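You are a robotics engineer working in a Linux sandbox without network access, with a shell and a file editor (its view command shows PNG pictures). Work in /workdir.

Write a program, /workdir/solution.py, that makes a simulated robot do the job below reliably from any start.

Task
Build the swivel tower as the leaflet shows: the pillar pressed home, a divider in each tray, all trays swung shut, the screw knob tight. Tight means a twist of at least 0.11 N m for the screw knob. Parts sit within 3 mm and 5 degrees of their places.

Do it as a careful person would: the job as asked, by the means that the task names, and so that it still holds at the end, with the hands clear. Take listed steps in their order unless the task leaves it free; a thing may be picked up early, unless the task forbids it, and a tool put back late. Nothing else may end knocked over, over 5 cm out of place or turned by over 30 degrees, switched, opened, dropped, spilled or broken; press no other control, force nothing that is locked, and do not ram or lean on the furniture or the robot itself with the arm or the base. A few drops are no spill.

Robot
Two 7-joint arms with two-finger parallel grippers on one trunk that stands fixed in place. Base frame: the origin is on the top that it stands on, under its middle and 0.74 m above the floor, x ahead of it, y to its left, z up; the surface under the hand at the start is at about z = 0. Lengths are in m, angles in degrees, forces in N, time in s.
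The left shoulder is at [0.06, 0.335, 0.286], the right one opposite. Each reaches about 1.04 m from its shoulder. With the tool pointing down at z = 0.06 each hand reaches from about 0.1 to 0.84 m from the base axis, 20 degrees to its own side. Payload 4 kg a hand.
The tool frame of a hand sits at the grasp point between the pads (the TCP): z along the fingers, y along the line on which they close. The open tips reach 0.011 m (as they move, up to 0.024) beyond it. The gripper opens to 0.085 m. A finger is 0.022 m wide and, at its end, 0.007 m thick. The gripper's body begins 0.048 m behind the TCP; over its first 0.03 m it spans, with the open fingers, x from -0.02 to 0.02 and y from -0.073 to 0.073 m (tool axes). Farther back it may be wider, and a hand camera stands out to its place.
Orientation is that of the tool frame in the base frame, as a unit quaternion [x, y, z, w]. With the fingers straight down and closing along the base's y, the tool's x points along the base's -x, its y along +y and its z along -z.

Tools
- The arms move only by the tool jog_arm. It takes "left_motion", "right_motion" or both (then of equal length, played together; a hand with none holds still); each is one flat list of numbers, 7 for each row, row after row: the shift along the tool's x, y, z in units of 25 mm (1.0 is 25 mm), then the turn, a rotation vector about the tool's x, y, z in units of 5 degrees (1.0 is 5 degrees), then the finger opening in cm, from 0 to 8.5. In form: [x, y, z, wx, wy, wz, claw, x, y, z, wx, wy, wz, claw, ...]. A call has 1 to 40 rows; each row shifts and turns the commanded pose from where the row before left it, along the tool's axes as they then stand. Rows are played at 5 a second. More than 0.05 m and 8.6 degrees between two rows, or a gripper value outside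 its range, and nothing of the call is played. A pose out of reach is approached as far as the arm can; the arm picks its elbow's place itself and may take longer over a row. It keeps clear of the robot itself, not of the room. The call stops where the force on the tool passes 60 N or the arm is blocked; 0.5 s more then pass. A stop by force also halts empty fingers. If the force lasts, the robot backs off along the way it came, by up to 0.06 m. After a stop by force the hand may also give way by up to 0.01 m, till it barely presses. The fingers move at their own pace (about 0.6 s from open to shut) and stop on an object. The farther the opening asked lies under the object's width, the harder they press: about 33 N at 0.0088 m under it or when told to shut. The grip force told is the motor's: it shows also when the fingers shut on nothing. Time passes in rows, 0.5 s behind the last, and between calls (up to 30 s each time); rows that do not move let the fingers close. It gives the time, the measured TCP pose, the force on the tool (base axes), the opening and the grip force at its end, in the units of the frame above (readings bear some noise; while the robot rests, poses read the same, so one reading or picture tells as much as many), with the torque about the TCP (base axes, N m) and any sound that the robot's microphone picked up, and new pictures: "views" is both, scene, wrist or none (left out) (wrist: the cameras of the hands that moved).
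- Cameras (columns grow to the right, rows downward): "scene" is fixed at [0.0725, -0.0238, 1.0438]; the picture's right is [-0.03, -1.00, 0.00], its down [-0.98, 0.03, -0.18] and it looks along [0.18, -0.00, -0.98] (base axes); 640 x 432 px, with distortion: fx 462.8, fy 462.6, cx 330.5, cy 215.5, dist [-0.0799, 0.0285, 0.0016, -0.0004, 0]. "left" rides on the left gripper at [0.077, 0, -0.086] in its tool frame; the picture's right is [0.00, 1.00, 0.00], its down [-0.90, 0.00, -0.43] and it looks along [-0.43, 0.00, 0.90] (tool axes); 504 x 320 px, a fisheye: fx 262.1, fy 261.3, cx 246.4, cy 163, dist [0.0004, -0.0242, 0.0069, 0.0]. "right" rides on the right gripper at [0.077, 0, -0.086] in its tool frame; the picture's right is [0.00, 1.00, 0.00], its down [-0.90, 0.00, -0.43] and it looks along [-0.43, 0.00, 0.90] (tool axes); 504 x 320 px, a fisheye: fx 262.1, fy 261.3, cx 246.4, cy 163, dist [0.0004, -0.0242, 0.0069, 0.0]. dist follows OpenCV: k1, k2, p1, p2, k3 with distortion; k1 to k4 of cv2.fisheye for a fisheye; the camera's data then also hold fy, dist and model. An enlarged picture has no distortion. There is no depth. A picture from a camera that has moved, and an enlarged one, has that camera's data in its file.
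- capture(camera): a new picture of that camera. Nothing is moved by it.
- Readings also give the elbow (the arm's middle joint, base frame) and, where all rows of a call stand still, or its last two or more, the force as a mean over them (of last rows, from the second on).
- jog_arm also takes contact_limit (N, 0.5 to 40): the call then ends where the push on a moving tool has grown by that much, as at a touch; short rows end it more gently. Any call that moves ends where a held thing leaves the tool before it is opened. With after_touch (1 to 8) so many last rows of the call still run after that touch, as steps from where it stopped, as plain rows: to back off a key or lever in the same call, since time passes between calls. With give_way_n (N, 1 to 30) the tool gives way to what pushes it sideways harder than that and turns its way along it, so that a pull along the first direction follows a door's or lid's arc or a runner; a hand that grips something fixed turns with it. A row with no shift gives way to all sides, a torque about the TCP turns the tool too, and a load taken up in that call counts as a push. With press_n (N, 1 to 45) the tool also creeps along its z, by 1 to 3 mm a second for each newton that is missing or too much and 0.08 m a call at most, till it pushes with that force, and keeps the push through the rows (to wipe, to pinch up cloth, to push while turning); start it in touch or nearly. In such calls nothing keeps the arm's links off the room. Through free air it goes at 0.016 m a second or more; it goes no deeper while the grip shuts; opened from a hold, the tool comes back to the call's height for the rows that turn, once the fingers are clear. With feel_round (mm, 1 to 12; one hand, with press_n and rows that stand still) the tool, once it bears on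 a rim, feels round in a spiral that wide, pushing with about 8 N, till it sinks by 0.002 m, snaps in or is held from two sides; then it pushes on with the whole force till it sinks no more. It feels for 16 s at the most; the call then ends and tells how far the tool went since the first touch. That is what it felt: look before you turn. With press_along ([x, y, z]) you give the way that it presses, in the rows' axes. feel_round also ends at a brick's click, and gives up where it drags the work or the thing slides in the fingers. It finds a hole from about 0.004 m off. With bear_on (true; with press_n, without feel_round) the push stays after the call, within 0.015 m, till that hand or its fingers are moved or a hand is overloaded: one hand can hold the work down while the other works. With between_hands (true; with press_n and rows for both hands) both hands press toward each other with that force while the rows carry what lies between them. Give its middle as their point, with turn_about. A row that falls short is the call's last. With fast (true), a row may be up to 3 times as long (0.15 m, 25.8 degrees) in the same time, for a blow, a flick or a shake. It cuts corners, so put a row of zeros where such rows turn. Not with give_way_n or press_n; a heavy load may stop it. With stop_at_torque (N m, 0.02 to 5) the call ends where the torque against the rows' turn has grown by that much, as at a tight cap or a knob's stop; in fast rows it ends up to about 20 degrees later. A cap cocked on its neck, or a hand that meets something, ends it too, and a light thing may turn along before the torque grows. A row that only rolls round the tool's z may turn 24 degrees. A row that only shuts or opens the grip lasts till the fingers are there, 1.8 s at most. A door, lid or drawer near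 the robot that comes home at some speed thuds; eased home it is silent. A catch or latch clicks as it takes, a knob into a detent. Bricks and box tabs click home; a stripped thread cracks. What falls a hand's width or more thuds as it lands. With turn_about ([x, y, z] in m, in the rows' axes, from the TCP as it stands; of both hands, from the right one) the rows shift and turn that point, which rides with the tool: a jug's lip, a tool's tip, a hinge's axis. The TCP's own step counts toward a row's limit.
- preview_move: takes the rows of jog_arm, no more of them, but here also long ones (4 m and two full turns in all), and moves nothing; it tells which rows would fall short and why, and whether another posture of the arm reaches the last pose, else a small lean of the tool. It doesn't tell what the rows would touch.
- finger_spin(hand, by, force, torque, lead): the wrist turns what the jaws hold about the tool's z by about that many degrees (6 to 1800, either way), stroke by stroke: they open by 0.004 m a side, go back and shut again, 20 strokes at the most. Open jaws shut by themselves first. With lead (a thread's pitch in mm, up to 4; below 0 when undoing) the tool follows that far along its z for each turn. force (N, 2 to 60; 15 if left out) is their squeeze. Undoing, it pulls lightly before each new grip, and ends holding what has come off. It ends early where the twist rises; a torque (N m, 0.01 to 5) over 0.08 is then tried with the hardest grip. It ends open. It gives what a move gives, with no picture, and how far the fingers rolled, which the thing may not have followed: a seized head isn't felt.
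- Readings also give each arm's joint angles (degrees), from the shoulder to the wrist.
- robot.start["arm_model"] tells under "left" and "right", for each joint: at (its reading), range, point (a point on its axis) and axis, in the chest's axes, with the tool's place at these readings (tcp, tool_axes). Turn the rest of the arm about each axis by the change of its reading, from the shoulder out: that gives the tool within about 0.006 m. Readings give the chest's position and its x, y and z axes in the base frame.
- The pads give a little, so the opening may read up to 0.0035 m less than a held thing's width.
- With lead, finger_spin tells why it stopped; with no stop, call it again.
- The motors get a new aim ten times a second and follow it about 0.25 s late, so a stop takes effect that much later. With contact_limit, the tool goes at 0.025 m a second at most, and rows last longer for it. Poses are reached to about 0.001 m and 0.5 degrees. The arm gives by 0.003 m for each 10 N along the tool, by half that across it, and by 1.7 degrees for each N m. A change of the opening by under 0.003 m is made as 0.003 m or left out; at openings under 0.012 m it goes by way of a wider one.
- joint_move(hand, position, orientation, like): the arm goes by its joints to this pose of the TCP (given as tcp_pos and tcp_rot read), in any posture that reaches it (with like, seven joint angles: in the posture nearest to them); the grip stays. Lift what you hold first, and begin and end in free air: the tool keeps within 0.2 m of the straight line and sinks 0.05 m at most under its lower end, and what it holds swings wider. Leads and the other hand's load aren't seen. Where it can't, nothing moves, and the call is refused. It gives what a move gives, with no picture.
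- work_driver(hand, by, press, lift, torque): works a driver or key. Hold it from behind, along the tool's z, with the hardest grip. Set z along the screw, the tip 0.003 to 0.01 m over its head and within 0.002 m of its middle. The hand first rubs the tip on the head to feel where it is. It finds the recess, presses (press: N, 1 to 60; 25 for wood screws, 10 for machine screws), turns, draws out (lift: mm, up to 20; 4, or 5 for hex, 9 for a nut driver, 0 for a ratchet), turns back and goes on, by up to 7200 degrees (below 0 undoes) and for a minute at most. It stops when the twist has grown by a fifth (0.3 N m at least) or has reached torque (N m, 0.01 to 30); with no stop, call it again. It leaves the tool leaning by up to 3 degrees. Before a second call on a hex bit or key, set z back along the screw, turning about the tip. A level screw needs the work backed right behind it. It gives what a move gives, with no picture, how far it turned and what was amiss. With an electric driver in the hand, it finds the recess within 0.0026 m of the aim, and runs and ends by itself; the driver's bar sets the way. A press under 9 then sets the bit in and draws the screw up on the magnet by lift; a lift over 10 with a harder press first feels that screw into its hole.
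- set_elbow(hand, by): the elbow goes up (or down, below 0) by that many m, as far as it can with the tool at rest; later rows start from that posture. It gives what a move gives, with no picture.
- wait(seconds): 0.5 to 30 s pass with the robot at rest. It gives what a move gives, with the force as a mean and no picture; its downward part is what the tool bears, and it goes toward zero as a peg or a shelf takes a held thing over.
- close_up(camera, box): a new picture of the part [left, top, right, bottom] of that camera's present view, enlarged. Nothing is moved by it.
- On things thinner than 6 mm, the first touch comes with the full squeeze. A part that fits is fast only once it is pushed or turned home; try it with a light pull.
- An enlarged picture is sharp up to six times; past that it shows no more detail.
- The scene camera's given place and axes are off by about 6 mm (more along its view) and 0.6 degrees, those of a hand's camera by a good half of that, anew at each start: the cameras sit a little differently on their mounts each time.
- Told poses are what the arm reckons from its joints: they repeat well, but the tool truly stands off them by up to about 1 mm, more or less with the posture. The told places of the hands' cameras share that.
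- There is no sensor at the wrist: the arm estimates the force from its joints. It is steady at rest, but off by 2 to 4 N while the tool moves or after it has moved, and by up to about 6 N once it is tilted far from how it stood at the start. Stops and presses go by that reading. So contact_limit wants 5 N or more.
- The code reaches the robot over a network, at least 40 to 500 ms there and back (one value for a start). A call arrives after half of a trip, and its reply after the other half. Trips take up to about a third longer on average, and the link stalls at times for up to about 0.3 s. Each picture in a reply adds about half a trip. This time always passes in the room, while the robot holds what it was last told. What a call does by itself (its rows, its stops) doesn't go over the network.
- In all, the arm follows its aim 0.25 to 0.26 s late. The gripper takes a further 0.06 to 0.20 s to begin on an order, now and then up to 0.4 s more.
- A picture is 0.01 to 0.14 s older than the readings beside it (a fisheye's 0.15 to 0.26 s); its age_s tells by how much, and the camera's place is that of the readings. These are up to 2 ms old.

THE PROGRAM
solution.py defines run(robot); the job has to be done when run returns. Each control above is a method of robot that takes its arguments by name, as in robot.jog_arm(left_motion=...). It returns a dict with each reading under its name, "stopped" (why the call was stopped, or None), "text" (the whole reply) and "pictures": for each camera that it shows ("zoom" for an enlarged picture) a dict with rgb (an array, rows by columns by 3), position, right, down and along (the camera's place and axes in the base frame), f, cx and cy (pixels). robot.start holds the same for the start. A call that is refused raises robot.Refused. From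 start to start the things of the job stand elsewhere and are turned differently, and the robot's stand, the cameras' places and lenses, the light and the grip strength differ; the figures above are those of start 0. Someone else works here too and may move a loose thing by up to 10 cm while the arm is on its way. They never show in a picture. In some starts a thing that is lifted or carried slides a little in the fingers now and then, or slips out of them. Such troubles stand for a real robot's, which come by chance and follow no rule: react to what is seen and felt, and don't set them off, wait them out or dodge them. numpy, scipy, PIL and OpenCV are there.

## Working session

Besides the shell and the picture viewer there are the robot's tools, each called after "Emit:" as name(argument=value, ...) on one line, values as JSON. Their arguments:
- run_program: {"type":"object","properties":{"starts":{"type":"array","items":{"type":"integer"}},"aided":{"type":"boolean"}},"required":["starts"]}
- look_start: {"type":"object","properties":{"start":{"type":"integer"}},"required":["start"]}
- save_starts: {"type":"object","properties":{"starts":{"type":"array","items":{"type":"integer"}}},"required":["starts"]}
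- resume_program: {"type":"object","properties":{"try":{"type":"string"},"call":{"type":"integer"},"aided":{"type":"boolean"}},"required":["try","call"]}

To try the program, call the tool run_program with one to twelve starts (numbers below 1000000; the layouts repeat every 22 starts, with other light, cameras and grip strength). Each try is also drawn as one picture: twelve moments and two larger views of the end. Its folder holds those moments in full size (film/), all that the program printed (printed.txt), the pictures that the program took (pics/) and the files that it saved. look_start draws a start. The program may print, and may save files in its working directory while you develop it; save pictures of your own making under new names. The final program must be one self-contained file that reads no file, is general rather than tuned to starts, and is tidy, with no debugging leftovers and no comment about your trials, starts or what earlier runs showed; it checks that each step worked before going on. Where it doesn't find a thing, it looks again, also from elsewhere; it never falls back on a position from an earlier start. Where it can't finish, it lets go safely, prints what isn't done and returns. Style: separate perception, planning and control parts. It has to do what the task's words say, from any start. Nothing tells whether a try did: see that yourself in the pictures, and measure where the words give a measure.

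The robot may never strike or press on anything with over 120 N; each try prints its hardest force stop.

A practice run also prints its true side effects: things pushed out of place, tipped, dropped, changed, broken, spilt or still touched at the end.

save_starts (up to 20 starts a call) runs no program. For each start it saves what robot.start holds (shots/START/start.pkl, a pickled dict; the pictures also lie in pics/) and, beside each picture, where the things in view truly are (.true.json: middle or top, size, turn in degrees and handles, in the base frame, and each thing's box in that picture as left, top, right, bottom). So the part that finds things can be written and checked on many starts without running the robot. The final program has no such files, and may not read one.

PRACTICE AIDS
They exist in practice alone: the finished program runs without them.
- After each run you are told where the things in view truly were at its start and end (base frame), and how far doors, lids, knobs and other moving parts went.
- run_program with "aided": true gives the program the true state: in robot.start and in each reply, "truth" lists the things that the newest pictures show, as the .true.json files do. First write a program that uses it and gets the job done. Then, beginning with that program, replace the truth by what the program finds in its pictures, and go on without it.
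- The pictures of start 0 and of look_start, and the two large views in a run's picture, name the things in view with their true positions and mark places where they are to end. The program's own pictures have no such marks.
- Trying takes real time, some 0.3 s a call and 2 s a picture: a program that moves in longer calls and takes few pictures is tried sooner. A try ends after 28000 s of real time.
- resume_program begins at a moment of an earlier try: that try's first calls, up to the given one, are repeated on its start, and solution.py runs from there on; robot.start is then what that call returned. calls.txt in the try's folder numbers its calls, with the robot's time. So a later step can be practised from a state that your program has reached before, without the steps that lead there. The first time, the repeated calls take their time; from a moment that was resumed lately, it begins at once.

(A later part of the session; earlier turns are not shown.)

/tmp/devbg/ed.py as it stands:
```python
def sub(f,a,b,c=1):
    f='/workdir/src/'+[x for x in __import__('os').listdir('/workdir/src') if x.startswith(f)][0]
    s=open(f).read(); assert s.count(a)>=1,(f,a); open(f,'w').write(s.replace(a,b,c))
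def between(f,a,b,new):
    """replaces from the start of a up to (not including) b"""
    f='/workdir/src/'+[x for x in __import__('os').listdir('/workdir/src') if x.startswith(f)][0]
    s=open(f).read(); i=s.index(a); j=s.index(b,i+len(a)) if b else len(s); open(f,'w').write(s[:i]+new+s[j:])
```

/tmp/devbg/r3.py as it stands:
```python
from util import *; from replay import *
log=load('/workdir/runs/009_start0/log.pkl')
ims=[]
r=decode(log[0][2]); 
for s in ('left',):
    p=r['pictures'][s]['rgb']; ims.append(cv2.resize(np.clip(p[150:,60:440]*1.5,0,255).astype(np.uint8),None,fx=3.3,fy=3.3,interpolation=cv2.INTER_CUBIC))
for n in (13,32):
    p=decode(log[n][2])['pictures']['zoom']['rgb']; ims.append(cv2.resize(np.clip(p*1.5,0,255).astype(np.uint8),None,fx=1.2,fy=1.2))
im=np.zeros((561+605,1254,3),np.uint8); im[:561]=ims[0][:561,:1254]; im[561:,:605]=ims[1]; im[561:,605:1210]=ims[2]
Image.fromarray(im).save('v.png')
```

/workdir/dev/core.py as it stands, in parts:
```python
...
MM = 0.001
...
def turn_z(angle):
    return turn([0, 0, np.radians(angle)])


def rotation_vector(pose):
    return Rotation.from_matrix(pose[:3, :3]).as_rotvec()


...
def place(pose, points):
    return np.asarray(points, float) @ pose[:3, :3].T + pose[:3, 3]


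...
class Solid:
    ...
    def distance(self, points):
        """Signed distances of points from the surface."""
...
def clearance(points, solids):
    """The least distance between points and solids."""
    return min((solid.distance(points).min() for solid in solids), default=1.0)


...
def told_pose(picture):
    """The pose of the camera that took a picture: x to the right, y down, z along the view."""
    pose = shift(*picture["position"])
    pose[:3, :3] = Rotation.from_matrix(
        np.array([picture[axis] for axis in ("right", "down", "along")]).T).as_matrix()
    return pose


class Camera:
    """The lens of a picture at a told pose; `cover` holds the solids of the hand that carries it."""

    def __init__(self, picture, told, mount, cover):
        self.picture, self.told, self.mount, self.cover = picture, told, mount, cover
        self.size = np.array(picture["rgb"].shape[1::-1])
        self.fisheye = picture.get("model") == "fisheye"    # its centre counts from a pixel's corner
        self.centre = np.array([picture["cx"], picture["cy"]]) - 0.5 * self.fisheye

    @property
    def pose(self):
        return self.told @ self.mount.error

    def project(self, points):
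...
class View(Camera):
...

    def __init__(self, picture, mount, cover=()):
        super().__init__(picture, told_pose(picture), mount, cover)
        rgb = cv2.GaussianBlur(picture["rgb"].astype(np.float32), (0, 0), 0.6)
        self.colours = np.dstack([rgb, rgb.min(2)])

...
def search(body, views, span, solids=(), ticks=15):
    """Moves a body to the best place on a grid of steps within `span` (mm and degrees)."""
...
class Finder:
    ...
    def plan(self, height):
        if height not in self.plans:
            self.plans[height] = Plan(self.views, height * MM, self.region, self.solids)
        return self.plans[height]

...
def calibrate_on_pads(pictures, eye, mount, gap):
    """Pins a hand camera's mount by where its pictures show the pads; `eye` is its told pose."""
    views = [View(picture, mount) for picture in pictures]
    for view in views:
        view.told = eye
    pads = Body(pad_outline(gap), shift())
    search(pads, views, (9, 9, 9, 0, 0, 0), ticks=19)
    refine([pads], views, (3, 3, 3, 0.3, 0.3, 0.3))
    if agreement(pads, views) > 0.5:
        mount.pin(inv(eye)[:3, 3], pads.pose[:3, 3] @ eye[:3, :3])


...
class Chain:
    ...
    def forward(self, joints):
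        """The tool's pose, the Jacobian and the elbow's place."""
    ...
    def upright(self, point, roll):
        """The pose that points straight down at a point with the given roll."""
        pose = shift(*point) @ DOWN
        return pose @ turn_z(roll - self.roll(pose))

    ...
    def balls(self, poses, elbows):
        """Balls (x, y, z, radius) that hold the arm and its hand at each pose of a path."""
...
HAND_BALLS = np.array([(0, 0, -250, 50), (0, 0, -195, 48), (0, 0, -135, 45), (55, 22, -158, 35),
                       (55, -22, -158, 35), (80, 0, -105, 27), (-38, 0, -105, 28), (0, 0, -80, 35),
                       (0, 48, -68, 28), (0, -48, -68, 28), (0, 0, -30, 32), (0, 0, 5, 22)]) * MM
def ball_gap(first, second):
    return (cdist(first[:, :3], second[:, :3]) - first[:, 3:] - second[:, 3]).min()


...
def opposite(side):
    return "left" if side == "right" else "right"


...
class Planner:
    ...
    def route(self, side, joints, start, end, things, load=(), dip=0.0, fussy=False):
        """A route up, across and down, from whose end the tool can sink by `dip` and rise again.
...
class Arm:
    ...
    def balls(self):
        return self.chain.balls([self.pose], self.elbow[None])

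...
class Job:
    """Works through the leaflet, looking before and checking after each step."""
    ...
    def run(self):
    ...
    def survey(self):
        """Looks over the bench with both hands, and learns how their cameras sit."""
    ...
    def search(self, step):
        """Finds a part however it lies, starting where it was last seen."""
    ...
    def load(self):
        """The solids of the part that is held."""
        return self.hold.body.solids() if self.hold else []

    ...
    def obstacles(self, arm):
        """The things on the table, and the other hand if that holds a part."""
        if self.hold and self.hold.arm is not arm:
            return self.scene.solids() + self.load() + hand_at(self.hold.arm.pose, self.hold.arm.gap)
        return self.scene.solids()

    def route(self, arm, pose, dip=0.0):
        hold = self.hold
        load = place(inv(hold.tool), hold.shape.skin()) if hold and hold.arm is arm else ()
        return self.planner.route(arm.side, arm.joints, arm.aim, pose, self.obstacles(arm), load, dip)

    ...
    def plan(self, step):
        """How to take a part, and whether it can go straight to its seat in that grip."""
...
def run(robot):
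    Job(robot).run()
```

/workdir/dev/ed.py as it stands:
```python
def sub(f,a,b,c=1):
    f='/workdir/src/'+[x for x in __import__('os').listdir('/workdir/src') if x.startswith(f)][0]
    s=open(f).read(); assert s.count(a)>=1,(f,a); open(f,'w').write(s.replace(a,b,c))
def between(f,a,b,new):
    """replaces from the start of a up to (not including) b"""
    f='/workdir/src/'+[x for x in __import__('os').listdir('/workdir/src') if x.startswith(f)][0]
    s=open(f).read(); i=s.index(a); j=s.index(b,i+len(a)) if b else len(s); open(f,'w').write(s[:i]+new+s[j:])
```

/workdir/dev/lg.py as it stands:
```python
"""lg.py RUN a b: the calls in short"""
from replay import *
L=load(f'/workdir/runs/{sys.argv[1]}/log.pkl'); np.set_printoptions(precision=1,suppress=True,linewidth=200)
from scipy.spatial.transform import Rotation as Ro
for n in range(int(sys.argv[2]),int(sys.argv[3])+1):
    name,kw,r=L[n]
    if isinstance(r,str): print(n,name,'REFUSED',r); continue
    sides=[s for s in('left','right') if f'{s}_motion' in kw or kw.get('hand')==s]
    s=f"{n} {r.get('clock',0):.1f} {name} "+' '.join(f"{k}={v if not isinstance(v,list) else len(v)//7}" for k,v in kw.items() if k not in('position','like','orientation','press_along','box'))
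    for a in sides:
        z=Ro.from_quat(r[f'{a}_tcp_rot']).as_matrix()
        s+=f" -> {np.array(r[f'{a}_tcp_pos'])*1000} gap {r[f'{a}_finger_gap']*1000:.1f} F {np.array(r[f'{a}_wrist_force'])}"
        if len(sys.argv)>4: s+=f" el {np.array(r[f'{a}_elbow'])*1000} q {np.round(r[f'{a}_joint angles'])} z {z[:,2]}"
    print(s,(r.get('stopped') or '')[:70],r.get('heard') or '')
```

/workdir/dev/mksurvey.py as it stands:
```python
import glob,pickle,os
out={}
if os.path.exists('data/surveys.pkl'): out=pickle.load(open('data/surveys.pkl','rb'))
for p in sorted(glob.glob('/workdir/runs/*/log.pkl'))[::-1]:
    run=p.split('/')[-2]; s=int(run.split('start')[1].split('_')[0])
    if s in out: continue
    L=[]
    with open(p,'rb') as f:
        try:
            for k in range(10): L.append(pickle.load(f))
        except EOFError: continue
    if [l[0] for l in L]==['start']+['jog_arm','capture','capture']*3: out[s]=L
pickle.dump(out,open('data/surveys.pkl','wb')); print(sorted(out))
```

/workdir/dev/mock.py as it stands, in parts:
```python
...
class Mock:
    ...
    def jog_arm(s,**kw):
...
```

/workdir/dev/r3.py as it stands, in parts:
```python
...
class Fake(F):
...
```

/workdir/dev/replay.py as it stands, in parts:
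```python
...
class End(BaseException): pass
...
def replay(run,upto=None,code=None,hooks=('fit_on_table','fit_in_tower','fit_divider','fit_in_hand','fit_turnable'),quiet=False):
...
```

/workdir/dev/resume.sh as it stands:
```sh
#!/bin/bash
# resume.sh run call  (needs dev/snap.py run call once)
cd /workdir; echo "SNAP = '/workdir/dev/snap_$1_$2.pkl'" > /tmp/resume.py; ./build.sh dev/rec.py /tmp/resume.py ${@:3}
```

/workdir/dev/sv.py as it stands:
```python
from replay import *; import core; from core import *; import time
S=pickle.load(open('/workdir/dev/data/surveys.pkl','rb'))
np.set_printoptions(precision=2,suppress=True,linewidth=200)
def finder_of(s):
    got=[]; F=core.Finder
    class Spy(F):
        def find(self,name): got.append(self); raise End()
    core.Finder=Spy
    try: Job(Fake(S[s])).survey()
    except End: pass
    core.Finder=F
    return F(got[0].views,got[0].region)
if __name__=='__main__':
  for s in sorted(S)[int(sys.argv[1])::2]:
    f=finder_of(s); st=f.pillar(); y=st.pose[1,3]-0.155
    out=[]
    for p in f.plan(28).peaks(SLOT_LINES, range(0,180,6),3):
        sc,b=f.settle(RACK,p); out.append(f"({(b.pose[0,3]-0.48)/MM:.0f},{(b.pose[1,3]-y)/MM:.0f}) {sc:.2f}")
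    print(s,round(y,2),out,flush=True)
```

```bash
cd /workdir/dev; python3 lg.py 029_start46 200 206 q; OMP_NUM_THREADS=1 python3 r3.py 029_start46 "[152,204,218]"
```

```text
200 399.5 jog_arm left_motion=3 -> [220.3 -30.7 197.1] gap 14.1 F [ 0.  -1.4 -0.2] el [ 53.  174.9 677. ] q [  95.   21.   39.  107.  -16.   57. -111.] z [ 0. -0. -1.]  
201 0.0 close_up camera=left  
202 402.4 jog_arm left_motion=8 -> [417.5 200.7 320. ] gap 14.1 F [-1.2  0.6  0.3] el [112.1 234.9 693. ] q [  66.   14.   59.   94.  -13.   79. -104.] z [-0. -0. -1.]  
203 409.1 jog_arm right_motion=30 -> [ 480.3 -210.3  102.2] gap 13.4 F [-1.2  1.8 -0.1] el [ 279.  -285.9  641.9] q [ 13.  32.  -4. 105.   4.  43. -19.] z [ 0.  0. -1.]  
204 0.0 close_up camera=right  
205 413.2 jog_arm right_motion=13 -> [ 441.  -210.3  319.1] gap 13.4 F [-1.5 -0.3  0.1] el [ 145.  -288.   696.1] q [  30.   13.   16.   90.   -4.   78. -105.] z [-0. -0. -1.]  
206 0.0 close_up camera=right  
152 foot [202.   17.9   0. ] 35.3 {'yellow': (np.float64(2.2), [2.0, 0.0, 63.0])} None
204 foot [200.8  18.8   0.2] 35.1 {'orange': (np.float64(0.4), [0.4, 0.0, 87.0])} None
218 foot [200.8  18.8   0.2] 35.1 {'orange': (np.float64(0.4), [0.4, 0.0, 87.0])} None
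```

View /workdir/dev/v.png

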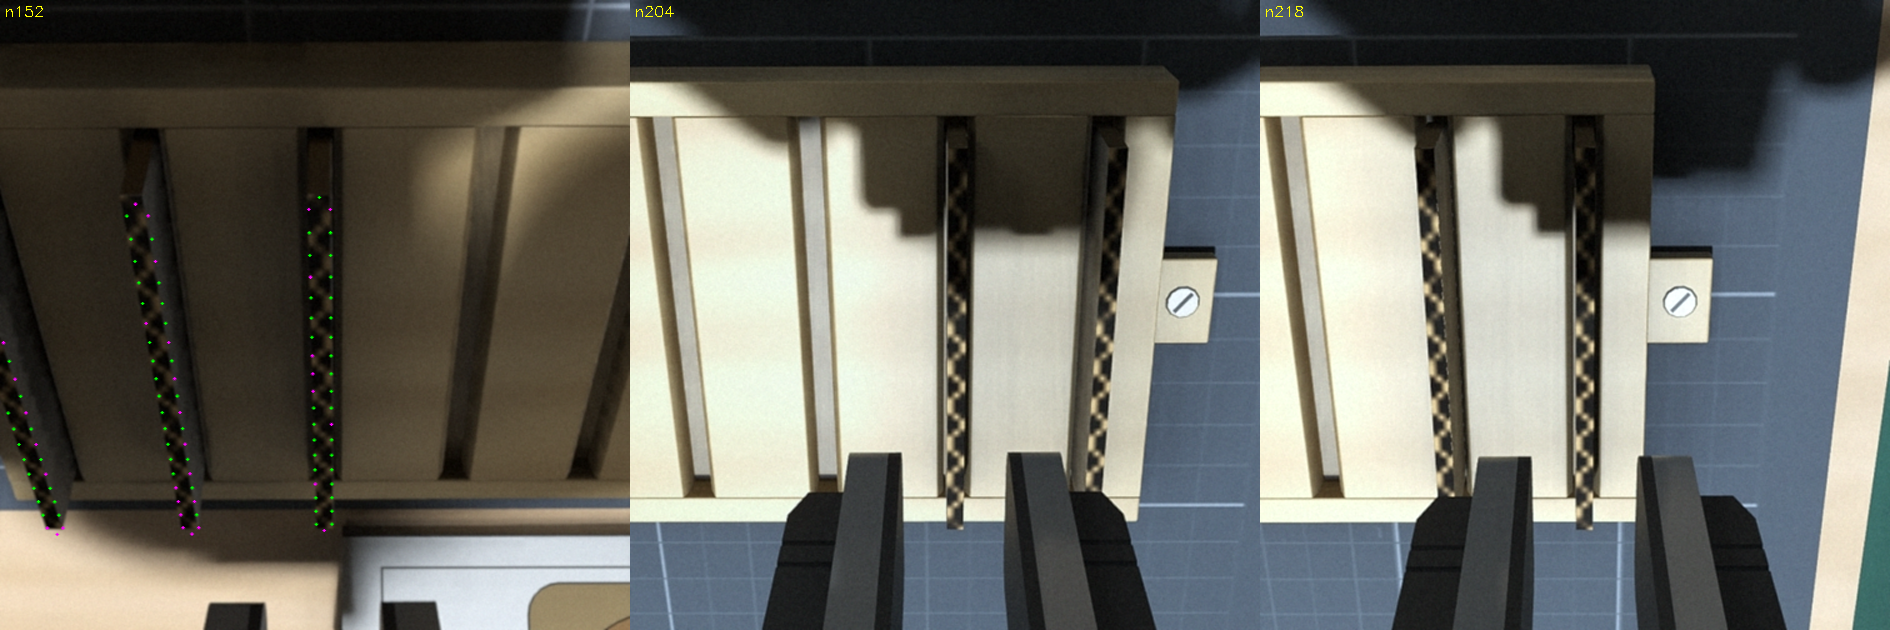

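```bash
cd /workdir/dev; cat > t31.py <<'E'
from sv import *
import subprocess
subprocess.run('python3 mksurvey.py',shell=True)
S=pickle.load(open('/workdir/dev/data/surveys.pkl','rb'))
def mounts(s):
    F=core.Finder; got={}
    c0=core.calibrate_on_pads
    def cal(p,eye,mount,gap):
        c0(p,eye,mount,gap); got.setdefault('pads',[]).append((eye@mount.error)[:3,3]/MM-eye[:3,3]/MM)
    core.calibrate_on_pads=cal
    class Spy(F):
        def find(self,name): raise End()
    core.Finder=Spy; job=Job(Fake(S[s]))
    try: job.survey()
    except End: pass
    core.Finder=F; core.calibrate_on_pads=c0
    print(s,*[f"{((a.eye@a.mount.error)[:3,3]/MM-a.eye[:3,3]/MM).round(1)} told {(a.eye[:3,3]/MM).round(1)} {np.degrees(rotation_vector(a.mount.error)).round(2)}" for a in job.arms.values()],flush=True)
for s in eval(sys.argv[1]): mounts(s)
E
cat ../src/*.py > core.py; OMP_NUM_THREADS=1 python3 t31.py "[46,44,45,47,48,49,50,51,52,53,54,55,22,23,24,25,26,27,28,29,30]"
```

```text
[0, 1, 2, 3, 4, 5, 6, 7, 8, 9, 10, 11, 12, 13, 14, 15, 16, 17, 18, 19, 22, 23, 24, 25, 26, 27, 28, 29, 30, 31, 32, 33, 34, 35, 36, 37, 38, 39, 40, 41, 44, 45, 46, 47, 48, 49, 50, 51, 52, 53, 54, 55, 57, 60, 62, 63]
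46 [-1.2  1.1 -0.2] told [ 77.3   0.2 -85.4] [ 0.25 -0.08  0.22] [ 3.2 -2.3 -8.5] told [ 77.   -0.2 -86. ] [ 0.06 -0.17  0.06]
44 [ 5.1  2.2 -6.1] told [ 76.    0.2 -85.4] [-0.11  0.58 -0.24] [ 8.9 -0.1 -8.6] told [ 75.8   0.3 -84.3] [-0.19  0.13 -0.23]
45 [ 3.2 -1.6 -4.7] told [ 76.4  -0.4 -85.1] [-0.13 -0.36 -0.24] [ 5.   0.6 -5. ] told [ 76.4   0.3 -86.1] [-0.09  0.03 -0.2 ]
47 [ 2.2 -2.2 -0.6] told [ 76.7   0.4 -84.9] [-0.15  0.05  0.18] [ 0.7  2.1 -3.5] told [ 76.9   0.2 -85.8] [-0.29  0.18 -0.15]
48 [ 1.5 -1.7 -2.1] told [ 76.7  -0.6 -85.4] [ 0.19 -0.26  0.03] [-1.2  2.7  0.6] told [ 76.6   0.  -85.9] [-0.25  0.1  -0.37]
49 [1.2 1.7 6.2] told [ 77.4  -0.5 -85.1] [0.04 0.09 0.16] [1.3 0.2 3.7] told [ 76.5  -0.3 -86.2] [-0.25 -0.03 -0.05]
50 [-1.7 -1.7 -2.5] told [ 76.9   0.6 -85.6] [ 0.21 -0.11  0.22] [ 2.1 -2.9  5.6] told [ 77.3   0.4 -86.1] [ 0.03 -0.02  0.14]
51 [ 0.   3.2 -6.5] told [ 75.9  -0.2 -85. ] [-0.21 -0.11  0.27] [-1.8  0.6  3.9] told [ 76.8   0.2 -85.9] [ 0.27  0.08 -0.16]
52 [ 0.9 -1.6 -0.3] told [ 77.   -0.4 -85. ] [ 0.04  0.07 -0.1 ] [-1.1  3.   1.6] told [ 76.5  -0.5 -86.2] [-0.05 -0.18 -0.12]
53 [-3.1  2.5 -0.1] told [ 76.3   0.3 -85.2] [-0.03  0.31 -0.17] [ 2.1  1.  -3.3] told [ 77.2   0.2 -85.8] [ 0.35  0.08 -0.15]
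54 [-3.   1.7 -1.7] told [ 77.1  -0.2 -85.3] [-0.2  -0.04 -0.05] [-0.3  1.5  0.2] told [ 76.8  -0.7 -86.3] [-0.25 -0.23  0.18]
55 [ 2.5 -1.9 -8.4] told [ 76.8   0.4 -85.5] [-0.24  0.03  0.23] [-0.3  4.   4.5] told [ 77.4   0.  -86.2] [ 0.35 -0.11  0.26]
22 [ 2.8  1.3 -3.7] told [ 76.3  -0.2 -84.9] [-0.05  0.06 -0.17] [-1.   1.5 -5.1] told [ 76.7   0.2 -85.8] [-0.02  0.11 -0.06]
23 [ 5.3  1.1 -8.4] told [ 77.6   0.4 -84.9] [-0.12 -0.1   0.08] [ 1.4  1.1 -0.5] told [ 77.2  -0.2 -86.4] [-0.1  -0.19 -0.33]
24 [ 2.3 -1.3  0.5] told [ 77.    0.4 -85.2] [-0.03  0.13  0.18] [ 1.3 -0.5 -1.7] told [ 77.3   0.  -85.9] [-0.04  0.1  -0.27]
25 [ 1.6  0.7 -0.9] told [ 77.4  -0.7 -85. ] [-0.08 -0.74  0.05] [-0.7 -2.6  5.1] told [ 76.7  -0.5 -85.8] [ 0.25  0.03 -0.21]
26 [ 2.9 -3.8 -7.4] told [ 76.3   0.1 -85.4] [-0.01 -0.09  0.64] [-1.   2.8 -1.3] told [ 76.8   0.6 -85.9] [ 0.08  0.24 -0.12]
27 [-4.7  2.5 -0.8] told [ 77.4   0.3 -85.2] [-0.08  0.19 -0.05] [ 1.3  4.1 -2.9] told [ 77.3  -0.1 -86. ] [ 0.27 -0.15 -0.15]
28 [-2.5  0.7 -1.6] told [ 77.   -0.5 -84.8] [ 0.24 -0.03  0.08] [ 0.1 -2.8  0.2] told [ 76.4   0.  -86. ] [-0.38 -0.29  0.3 ]
29 [-0.8 -0.5 -0.2] told [ 76.9  -0.7 -85. ] [ 0.06  0.04 -0.25] [ 1.3 -0.5 -6.2] told [ 76.2  -0.5 -86.4] [-0.49  0.06 -0.17]
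30 [ 2.8  2.6 -2.4] told [ 75.9  -0.1 -85.1] [-0.08  0.2  -0.23] [0.5 0.1 0.8] told [ 76.4   0.3 -86.1] [ 0.04 -0.14  0.29]
```

```bash
cd /workdir/dev; python3 lg.py 029_start54 80 92 q | cut -c1-260; cat > t32.py <<'E'
from replay import *
m,job,robot,ev=replay('029_start54',85,hooks=(),quiet=True)
import numpy as np; np.set_printoptions(precision=3,suppress=True,linewidth=200)
step=job.step; P=job.planner
t,d=job.plan(step); arm=job.arms[t.side]; other=job.arms[m.opposite(t.side)]
print('arm',arm.pose[:3,3],np.degrees(arm.joints).round(),'other',other.pose[:3,3],np.degrees(other.joints).round(), m.ball_gap(t.balls,other.balls()), m.ball_gap(arm.balls(),other.balls()))
side,joints,start,things,wanted,taken=other.side,other.joints,other.aim,job.obstacles(other),t.balls,arm.balls()
chain=other.chain; outward=1
roll=np.clip(chain.roll(start),-120,120)
for out in (0.38,0.5):
  for angle in range(-20,121,20):
    point=m.place(chain.base@m.turn_z(outward*angle),(out,0,0.32)); end=chain.upright(point,roll)
    hand=np.c_[m.place(end,m.HAND_BALLS[:,:3]),m.HAND_BALLS[:,3]]
    r=P.route(side,joints,start,end,things)
    print(out,angle,point,round(m.ball_gap(hand,wanted),3),round(m.clearance(hand[:,:3],P.bench),3),r and (round(m.ball_gap(chain.balls([end],chain.forward(r.joints)[2][None]),wanted),3),round(m.ball_gap(r.balls,taken),3),[j is None for _,j in r.legs]))
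E
OMP_NUM_THREADS=1 python3 t32.py
```

```text
80 0.0 close_up camera=left  
81 192.8 jog_arm left_motion=2 contact_limit=7 -> [231.5 -26.9  55.7] gap 3.1 F [ 0.2  0.2 -0.7] el [196.9  32.2 549.1] q [66. 51. -3. 85.  7. 74.  5.] z [-0.1  0.5 -0.9]  
82 194.6 jog_arm left_motion=1 -> [231.7 -26.8  55.8] gap 12.0 F [ 0.3  0.2 -0.7] el [196.9  32.2 549.1] q [66. 51. -3. 85.  7. 74.  5.] z [-0.1  0.5 -0.9]  
83 196.3 jog_arm left_motion=4 -> [231.6 -26.5  86. ] gap 12.0 F [-0.9  1.3 -2.9] el [192.9  45.  566. ] q [66. 48. -3. 84.  7. 77.  5.] z [-0.1  0.5 -0.9]  
84 198.1 jog_arm left_motion=4 -> [232.2 -26.6 197.3] gap 12.0 F [-1.3 -0.1 -2.7] el [176.1  88.  610. ] q [66. 40. -4. 78.  6. 92.  6.] z [-0.1  0.5 -0.9]  
85 0.0 close_up camera=left  
86 204.4 jog_arm left_motion=2 -> [232.2 -26.6 196.8] gap 12.0 F [-1.4 -0.2 -2.6] el [176.1  88.  610. ] q [66. 40. -4. 78.  6. 92.  6.] z [-0.1  0.5 -0.9]  
87 205.5 jog_arm left_motion=1 -> [232.1 -26.6 196.8] gap 12.0 F [-1.6  0.1 -2.8] el [176.1  88.  610. ] q [66. 40. -4. 78.  6. 92.  6.] z [-0.1  0.5 -0.9]  
88 207.6 jog_arm left_motion=6 contact_limit=7 -> [231.9 -26.3 227.2] gap 12.0 F [-0.3  2.9 -3.1] el [172.   98.2 619.2] q [65. 38. -4. 75.  6. 97.  7.] z [-0.1  0.5 -0.9]  
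89 208.9 jog_arm left_motion=2 -> [231.9 -26.2 226.9] gap 12.0 F [-0.1  2.9 -3.3] el [172.1  97.8 618.1] q [65. 38. -4. 75.  6. 97.  7.] z [-0.1  0.5 -0.9]  
90 213.7 jog_arm left_motion=2 -> [231.9 -26.2 226.9] gap 12.0 F [-0.1  2.8 -3.3] el [172.1  97.8 618.1] q [65. 38. -4. 75.  6. 97.  7.] z [-0.1  0.5 -0.9]  
91 214.8 jog_arm left_motion=1 -> [231.9 -26.2 226.9] gap 12.0 F [ 0.   2.8 -3.1] el [172.1  97.8 618.1] q [65. 38. -4. 75.  6. 97.  7.] z [-0.1  0.5 -0.9]  
92 215.9 jog_arm left_motion=1 contact_limit=7 -> [231.9 -26.2 226.9] gap 12.0 F [ 0.   2.9 -3.3] el [172.1  97.8 618.1] q [65. 38. -4. 75.  6. 97.  7.] z [-0.1  0.5 -0.9]  
arm [-0.025 -0.825  0.317] [ -75.   31.   46.   70.  -22.   88. -102.] other [ 0.232 -0.027  0.197] [66. 40. -4. 78.  6. 92.  6.] -0.09009092223634532 0.1996598989474487
0.38 -20 [0.417 0.2   0.32 ] -0.063 0.201 (np.float64(-0.063), np.float64(0.248), [True])
0.38 0 [0.44 0.33 0.32] 0.036 0.196 (np.float64(-0.012), np.float64(0.251), [True])
0.38 20 [0.417 0.46  0.32 ] 0.138 0.213 (np.float64(-0.003), np.float64(0.247), [True])
0.38 40 [0.351 0.574 0.32 ] 0.212 0.098 (np.float64(-0.006), np.float64(0.245), [True])
0.38 60 [0.25  0.659 0.32 ] 0.273 -0.002 (np.float64(0.029), np.float64(0.247), [True])
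0.38 80 [0.126 0.704 0.32 ] 0.325 -0.043 None
0.38 100 [-0.006  0.704  0.32 ] 0.358 -0.04 None
0.38 120 [-0.13   0.659  0.32 ] 0.384 -0.013 None
0.5 -20 [0.53  0.159 0.32 ] -0.028 0.099 (np.float64(-0.081), np.float64(0.246), [True])
0.5 0 [0.56 0.33 0.32] 0.107 0.076 (np.float64(-0.044), np.float64(0.248), [True])
0.5 20 [0.53  0.501 0.32 ] 0.232 0.107 (np.float64(-0.009), np.float64(0.251), [True])
0.5 40 [0.443 0.651 0.32 ] 0.319 0.021 (np.float64(0.007), np.float64(0.246), [True])
0.5 60 [0.31  0.763 0.32 ] 0.38 -0.043 None
0.5 80 [0.147 0.822 0.32 ] 0.439 -0.034 None
0.5 100 [-0.027  0.822  0.32 ] 0.475 -0.036 None
0.5 120 [-0.19   0.763  0.32 ] 0.501 -0.043 None
```

```bash
cd /workdir/dev; cat snap.py; cat exp_knob.py | head -40; python3 lg.py 029_start44 408 422 | cut -c1-200
```

```text
"""snap.py run call: state of the job after that call (by the run's own code) -> dev/snap.pkl; builds solution.py to go on from there."""
from replay import *; import os
run,n=sys.argv[1],int(sys.argv[2])
code=open(f'/workdir/runs/{run}/solution.py').read()
m,job,robot,ev=replay(run,n,quiet=True,hooks=()); assert robot.n>n,('diverged',robot.n)
names={getattr(m,k):k for k in ('TRAY','DIVIDER','PILLAR','LID','KNOB','FOOT','STAND','RACK')}
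sc=job.scene; pack=lambda d:{k:(names[b.shape],b.pose) for k,b in d.items()}
last=next(x[2] for x in robot.log[n::-1] if isinstance(x[2],dict) and 'left_tcp_pos' in x[2])
pickle.dump(dict(start=robot.start,last=last,foot=sc.foot,fixed=pack(sc.fixed),loose=pack(sc.loose),built=pack(sc.built),
  arms={s:(a.mount.error,a.mount.weight,a.aim,a.claw) for s,a in job.arms.items()},last_seen=job.last_seen,screwed=getattr(job,'screwed',0.0),
  working=job.working and job.working.side,step=job.step.name,hold=job.hold and (job.hold.arm.side,job.step.name,job.hold.grip.pose,job.hold.tool)),open(f'/workdir/dev/snap_{run}_{n}.pkl','wb'))
print('built',list(sc.built),'hold',bool(job.hold))
os.system(f'/workdir/dev/resume.sh {run} {n}')


def run(robot):
    log = _load('/workdir/runs/011_start0/log.pkl')
    class R:
        start = log[0][2]
        def __getattr__(s, n): return getattr(robot, n)
    arm = Arm(R(), 'left'); arm.read(log[285][2]); arm.aim = arm.pose; arm.claw = 0.044
    def show(tag, r):
        T = {t['name']: t for t in r.get('truth', [])}
        k, f = T.get('screw knob'), T.get('tower foot')
        print(tag, f"t{r['clock']:.1f}", (arm.pose[:3, 3] / MM).round(1).tolist(), round(yaw_of(arm.pose)), f"q3 {np.degrees(arm.joints[2]):.0f} q7 {np.degrees(arm.joints[6]):.0f} g{arm.gap/MM:.1f}", 'F', r['left_wrist_force'], 'Tz', r['left_ft_torque'][2], (r['stopped'] or '')[:90], r.get('heard', ''),
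              k and ((np.array(k['centre']) / MM).round().astype(int).tolist(), k['yaw'], k['tilt']), f and f['yaw'])
    def roll(a, step=23, **kw):
        n = int(np.ceil(abs(a) / step))
        return arm.play([arm.aim @ turn_z(a * (k + 1) / n) for k in range(n)], **kw)
    axis = shift(0.2485, -0.012)
    def at(z, yaw): return axis @ shift(z=z) @ turn_z(yaw) @ DOWN
    y0 = yaw_of(arm.pose @ DOWN)
    arm.move(at(0.21, y0))
    q7 = np.degrees(arm.joints[6])
    r, _ = roll(-(q7 + 100)); show('wound', r)
    y0 = yaw_of(arm.aim @ DOWN)
    for stroke in range(3):
        arm.move(at(0.1755, y0), 0.01)
        arm.claw = 0; r, _ = arm.play([arm.aim]); show('grip', r)
        r, _ = arm.play([arm.aim] * 8, press_n=12); show('press', r)
        for k in range(12):
            r, _ = arm.play([arm.aim @ turn_z(7), arm.aim @ turn_z(14)] + [arm.aim @ turn_z(20)] * 3, press_n=12); show('turn', r)
        arm.claw = 0.044; r, _ = arm.play([arm.aim]); show('open', r)
        arm.aim = arm.pose
        r, _ = roll(-240); show('back', r); arm.aim = arm.pose
408 779.1 jog_arm right_motion=4 press_n=12.0 stop_at_torque=0.4 -> [260.4   3.3 173.4] gap 27.2 F [ 1.   2.8 11.1]  
409 0.0 capture camera=right  
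410 781.2 jog_arm right_motion=4 press_n=12.0 stop_at_torque=0.4 -> [260.9   2.8 171.2] gap 28.0 F [0.  1.5 7.1]  
411 0.0 capture camera=right  
412 783.2 jog_arm right_motion=1 -> [260.8   2.8 171.2] gap 40.0 F [-0.7  0.7  0.2]  
413 784.2 jog_arm right_motion=2 -> [260.2   1.4 177. ] gap 40.0 F [-0.2  0.4  1. ]  
414 786.3 jog_arm right_motion=6 -> [260.    1.7 176.9] gap 40.0 F [0.1 1.3 0. ]  
415 787.3 jog_arm right_motion=2 -> [260.2   1.5 174.5] gap 40.0 F [0.2 1.1 0.7]  
416 788.3 jog_arm right_motion=1 -> [260.1   1.9 174.8] gap 27.6 F [-0.5  2.7  1.9]  
417 790.1 jog_arm right_motion=6 press_n=12.0 -> [260.3   2.8 174.1] gap 27.6 F [-1.   2.2 11.8]  
418 791.6 jog_arm right_motion=4 press_n=12.0 stop_at_torque=0.4 -> [259.6   2.4 172.2] gap 27.6 F [-1.3  1.4  1. ] stopped in row 4 (right hand): the torque grew by the amount asked; th 
419 0.0 capture camera=right  
420 793.5 jog_arm right_motion=1 -> [259.7   2.6 172.2] gap 40.4 F [-0.2  1.7  0.8]  
421 794.5 jog_arm right_motion=2 -> [259.8   2.7 182. ] gap 40.4 F [1.1 0.6 1.5]  
422 795.7 jog_arm right_motion=3 -> [260.1   3.  260.3] gap 40.4 F [0.2 0.3 0.9]  
```

```bash
cd /workdir; cat > solution.py <<'E'
def run(robot):
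    r = robot.jog_arm(right_motion=[0, 0, 0, 0, 0, 0.6, 0] * 20)
    print(r["stopped"], r["right_ft_torque"])
    robot.jog_arm(right_motion=[0, 0, 0, 0, 0, 0, 4.0])
    robot.jog_arm(right_motion=[0, 0, -0.8, 0, 0, 0, 4.0] * 5)
E
```

```text
(no output)
```

Emit:
resume_program(try="029_start44", call=416)

```text
start 44: the program ran to its end; ended at 796 s after 3 calls; force stops 0; side effects: none; picture: runs/030_start44/film.png
truly, at the start (base frame, m): tower foot middle [0.259, -0.058, 0.076], turned 17.0 degrees; blue round tray middle [0.276, -0.271, 0.012], turned -22.0 degrees; white divider middle [0.48, -0.233, 0.018], turned 0.0 degrees; green round tray middle [0.207, 0.213, 0.012], turned -80.0 degrees; white divider middle [0.48, -0.259, 0.018], turned 0.0 degrees; yellow round tray middle [0.396, -0.148, 0.012], turned -1.0 degrees; white divider middle [0.48, -0.285, 0.018], turned 0.0 degrees; orange round tray middle [0.266, 0.096, 0.012], turned -78.0 degrees; white divider middle [0.48, -0.311, 0.018], turned 0.0 degrees; red round tray middle [0.449, 0.125, 0.012], turned 102.0 degrees; white divider middle [0.48, -0.337, 0.018], turned 0.0 degrees; tower lid middle [0.419, -0.006, 0.012], turned -77.0 degrees; white pillar middle [0.475, -0.13, 0.068], turned -90.0 degrees; screw knob middle [0.379, -0.297, 0.011], turned 85.0 degrees; leaflet middle [0.639, -0.09, 0.133], turned -90.0 degrees; jute twine reel middle [0.395, 0.215, 0.022], turned -90.0 degrees
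truly, at the end (base frame, m): tower foot middle [0.219, -0.013, 0.076], turned -64.0 degrees; blue round tray middle [0.22, -0.019, 0.027], turned -64.0 degrees; white divider middle [0.214, -0.022, 0.028], turned 116.0 degrees; green round tray middle [0.22, -0.019, 0.051], turned -64.0 degrees; white divider middle [0.214, -0.022, 0.052], turned 116.0 degrees; yellow round tray middle [0.22, -0.02, 0.075], turned -64.0 degrees; white divider middle [0.215, -0.024, 0.076], turned 116.0 degrees; orange round tray middle [0.219, -0.02, 0.099], turned -64.0 degrees; white divider middle [0.214, -0.022, 0.1], turned -64.0 degrees; red round tray middle [0.219, -0.02, 0.123], turned -64.0 degrees; white divider middle [0.213, -0.023, 0.124], turned -64.0 degrees; tower lid middle [0.22, -0.01, 0.148], turned -64.0 degrees; white pillar middle [0.193, 0.022, 0.08], turned -148.0 degrees; screw knob middle [0.261, 0.0, 0.154], turned 81.0 degrees; jute twine reel middle [0.395, 0.215, 0.022], turned -90.0 degrees; big cardboard bundle middle [0.465, 0.47, 0.018], turned -90.0 degrees
None [-0.22, -0.01, -0.05]
```

```bash
cd /workdir/dev; cat > e1.py <<'E'
from ed import *
sub('30','''    """The lens of a picture at a told pose; `cover` holds the solids of the hand that carries it."""

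    def __init__(self, picture, told, mount, cover):
        self.picture, self.told, self.mount, self.cover = picture, told, mount, cover
''','''    """The lens of a picture at a told pose; the hand hides things, but for the camera's housing."""

    def __init__(self, picture, told, mount, hand):
        self.picture, self.told, self.mount = picture, told, mount
        self.cover = [solid for solid in hand if solid.distance(told[:3, 3]) > 0.015]
''')
sub('30','''    def __init__(self, picture, mount, cover=()):
        super().__init__(picture, told_pose(picture), mount, cover)''','''    def __init__(self, picture, mount, hand=()):
        super().__init__(picture, told_pose(picture), mount, hand)''')
sub('30','''    search(pads, views, (9, 9, 9, 0, 0, 0), ticks=19)''','''    search(pads, views, (13, 13, 13, 0, 0, 0), ticks=27)''')
E
PYTHONPATH=. python3 e1.py; cat ../src/*.py > core.py; cat > t33.py <<'E'
from sv import *
def mounts(s):
    F=core.Finder; got=[]
    c0=core.agreement
    def ag(*a):
        r=c0(*a); got.append((r,a[0].pose[:3,3]/MM)); return r
    core.agreement=ag
    class Spy(F):
        def __init__(self,*a): raise End()
    core.Finder=Spy; job=Job(Fake(S[s])); t=time.time()
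    try: job.survey()
    except End: pass
    core.Finder=F; core.agreement=c0
    print(s,*[f"{r:.2f} {p.round(1)}" for r,p in got],f'{time.time()-t:.1f}',flush=True)
for s in sorted(S): mounts(s)
E
OMP_NUM_THREADS=1 python3 t33.py
```

```text
0 0.80 [ 5.8  1.5 -2. ] 0.81 [-2.1  1.9  0.5] 0.9
1 0.80 [ 2.7 -2.9  0.9] 0.84 [ 0.5 -0.6 -3.7] 0.8
2 0.82 [ 0.6 -2.8  1.6] 0.82 [ 4.7  0.6 -1.5] 0.8
3 0.80 [1.1 1.7 2.3] 0.83 [3.5 2.3 0.4] 0.8
4 0.80 [-0.6  0.5  1.6] 0.82 [-0.7  2.9  0.1] 0.8
5 0.84 [-0.1  3.5  7.9] 0.82 [-1.6 -2.6  3.9] 0.9
6 0.83 [-1.5  1.3  2.1] 0.81 [ 0.4 -5.  -4.9] 0.8
7 0.77 [-1.  -3.  -5.1] 0.80 [-1.4  0.1 -3.6] 0.8
8 0.80 [-4.5  2.   3.2] 0.82 [-1.7  1.   4.6] 0.9
9 0.76 [0.7 2.5 3.8] 0.81 [-1.5 -1.4  5.9] 0.8
10 0.80 [3.8 2.7 4. ] 0.83 [-0.1 -5.9  3.3] 0.8
11 0.80 [-8.9 -4.2  5.9] 0.80 [ 3.2 -3.3  3. ] 0.8
12 0.79 [-2.  -0.5  3.6] 0.81 [-1.9 -2.7 -0.3] 0.8
13 0.85 [-2.2  1.3 -1.4] 0.81 [-3.4  0.5 -0.8] 0.8
14 0.80 [-0.1 -2.1 -1. ] 0.82 [ 3.4  0.1 -4.9] 0.9
15 0.81 [-2.6  0.8  4.1] 0.80 [1.3 2.2 4.1] 0.8
16 0.81 [ 2.8 -0.3 -1.2] 0.82 [-3.9 -2.4  0.3] 0.6
17 0.81 [-4.8 -1.5  1.6] 0.83 [-2.3  0.2 -0.2] 0.6
18 0.84 [0.9 0.8 1.5] 0.86 [-3.  -1.1  6. ] 0.6
19 0.77 [ 0.5  5.5 -6.1] 0.79 [-6.   2.   8.5] 0.6
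22 0.79 [-2.8 -1.6  3.9] 0.81 [ 1.  -1.7  4.7] 0.6
23 0.83 [-4.9 -0.4  8.5] 0.82 [-1.1 -0.7  0.3] 0.7
24 0.86 [-2.1  1.4 -0.7] 0.80 [-1.1  0.3  1.3] 0.8
25 0.84 [-1.5  0.7  1.5] 0.83 [ 0.4  2.5 -5.2] 0.8
26 0.80 [-3.   4.7  7.4] 0.85 [ 0.8 -3.   1.5] 0.8
27 0.83 [ 4.8 -2.7  1. ] 0.80 [-1.6 -3.9  2. ] 0.7
28 0.80 [ 2.1 -0.5  1.4] 0.83 [0.4 3.7 0.5] 0.6
29 0.81 [ 0.6  0.7 -0.4] 0.83 [-0.6  0.5  6.8] 0.6
30 0.83 [-2.9 -2.8  2.6] 0.84 [-0.6  0.7 -0.3] 0.6
31 0.82 [-4.9  2.7  4. ] 0.82 [-2.2 -0.9  0. ] 0.6
32 0.77 [-1.1 -1.4  2.9] 0.82 [ 1.4 -2.6 -3.2] 0.7
33 0.83 [3.6 0.1 0.1] 0.79 [ 1.   3.9 -0.1] 0.8
34 0.78 [-0.2 -1.7  5.5] 0.83 [ 2.9 -0.4 -1.1] 0.7
35 0.80 [-4.1  0.6  6.2] 0.79 [ 0.9 -2.  -3. ] 0.7
36 0.82 [-6.5  0.8  4.3] 0.83 [-3.3 -0.3  1.2] 0.7
37 0.83 [ 0.9 -1.1  0.3] 0.75 [-3.7  2.3  6.2] 0.7
38 0.82 [-1.6 -1.4  3.1] 0.81 [-1.8 -1.8  0.4] 0.7
39 0.83 [-3.1  1.6  6.5] 0.83 [-2.7  0.4 -1.7] 0.7
40 0.82 [-4.5 -0.9  0.4] 0.83 [-1.6  1.2  8. ] 0.7
41 0.77 [-2.6 -4.3  4.5] 0.78 [-2.9  1.3  6.2] 0.6
44 0.82 [-5.1 -3.4  6.2] 0.77 [-8.4 -0.2  8.3] 0.6
45 0.80 [-2.9  2.1  4.7] 0.85 [-5.  -0.4  5.4] 0.6
46 0.81 [ 1.  -1.  -0.4] 0.80 [-3.2  2.6  8.5] 0.6
47 0.85 [-1.9  2.3  0.7] 0.76 [-0.1 -2.3  3.3] 0.6
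48 0.82 [-1.7  2.2  2.1] 0.81 [ 1.6 -3.1 -0.5] 0.6
49 0.81 [-1.2 -1.7 -6.3] 0.85 [-1.   0.1 -2.7] 0.7
50 0.78 [1.6 2.  2.3] 0.80 [-2.1  3.5 -5.1] 0.6
51 0.78 [ 0.2 -2.7  6.7] 0.84 [ 1.4 -0.5 -4.3] 0.7
52 0.81 [-1.   1.5  0.4] 0.85 [ 1.1 -2.6 -1.2] 0.7
53 0.80 [ 3.2 -2.8 -0.3] 0.84 [-2.6 -0.9  3.1] 0.7
54 0.83 [ 3.3 -1.5  1.7] 0.84 [ 0.9 -0.9 -0.2] 0.6
55 0.80 [-2.1  2.2  8.8] 0.80 [-0.1 -3.4 -4.4] 0.6
57 0.83 [ 0.5  1.4 -4.4] 0.79 [3.3 3.4 2.4] 0.6
60 0.82 [ 1.8 -0.3  2.4] 0.84 [ 3.8  0.8 -0.1] 0.6
62 0.82 [-2.  -3.1  4.5] 0.83 [-0.6  2.1  1.7] 0.6
63 0.82 [-1.2 -0.4  2.4] 0.81 [ 3.7 -2.2 -6.7] 0.6
```

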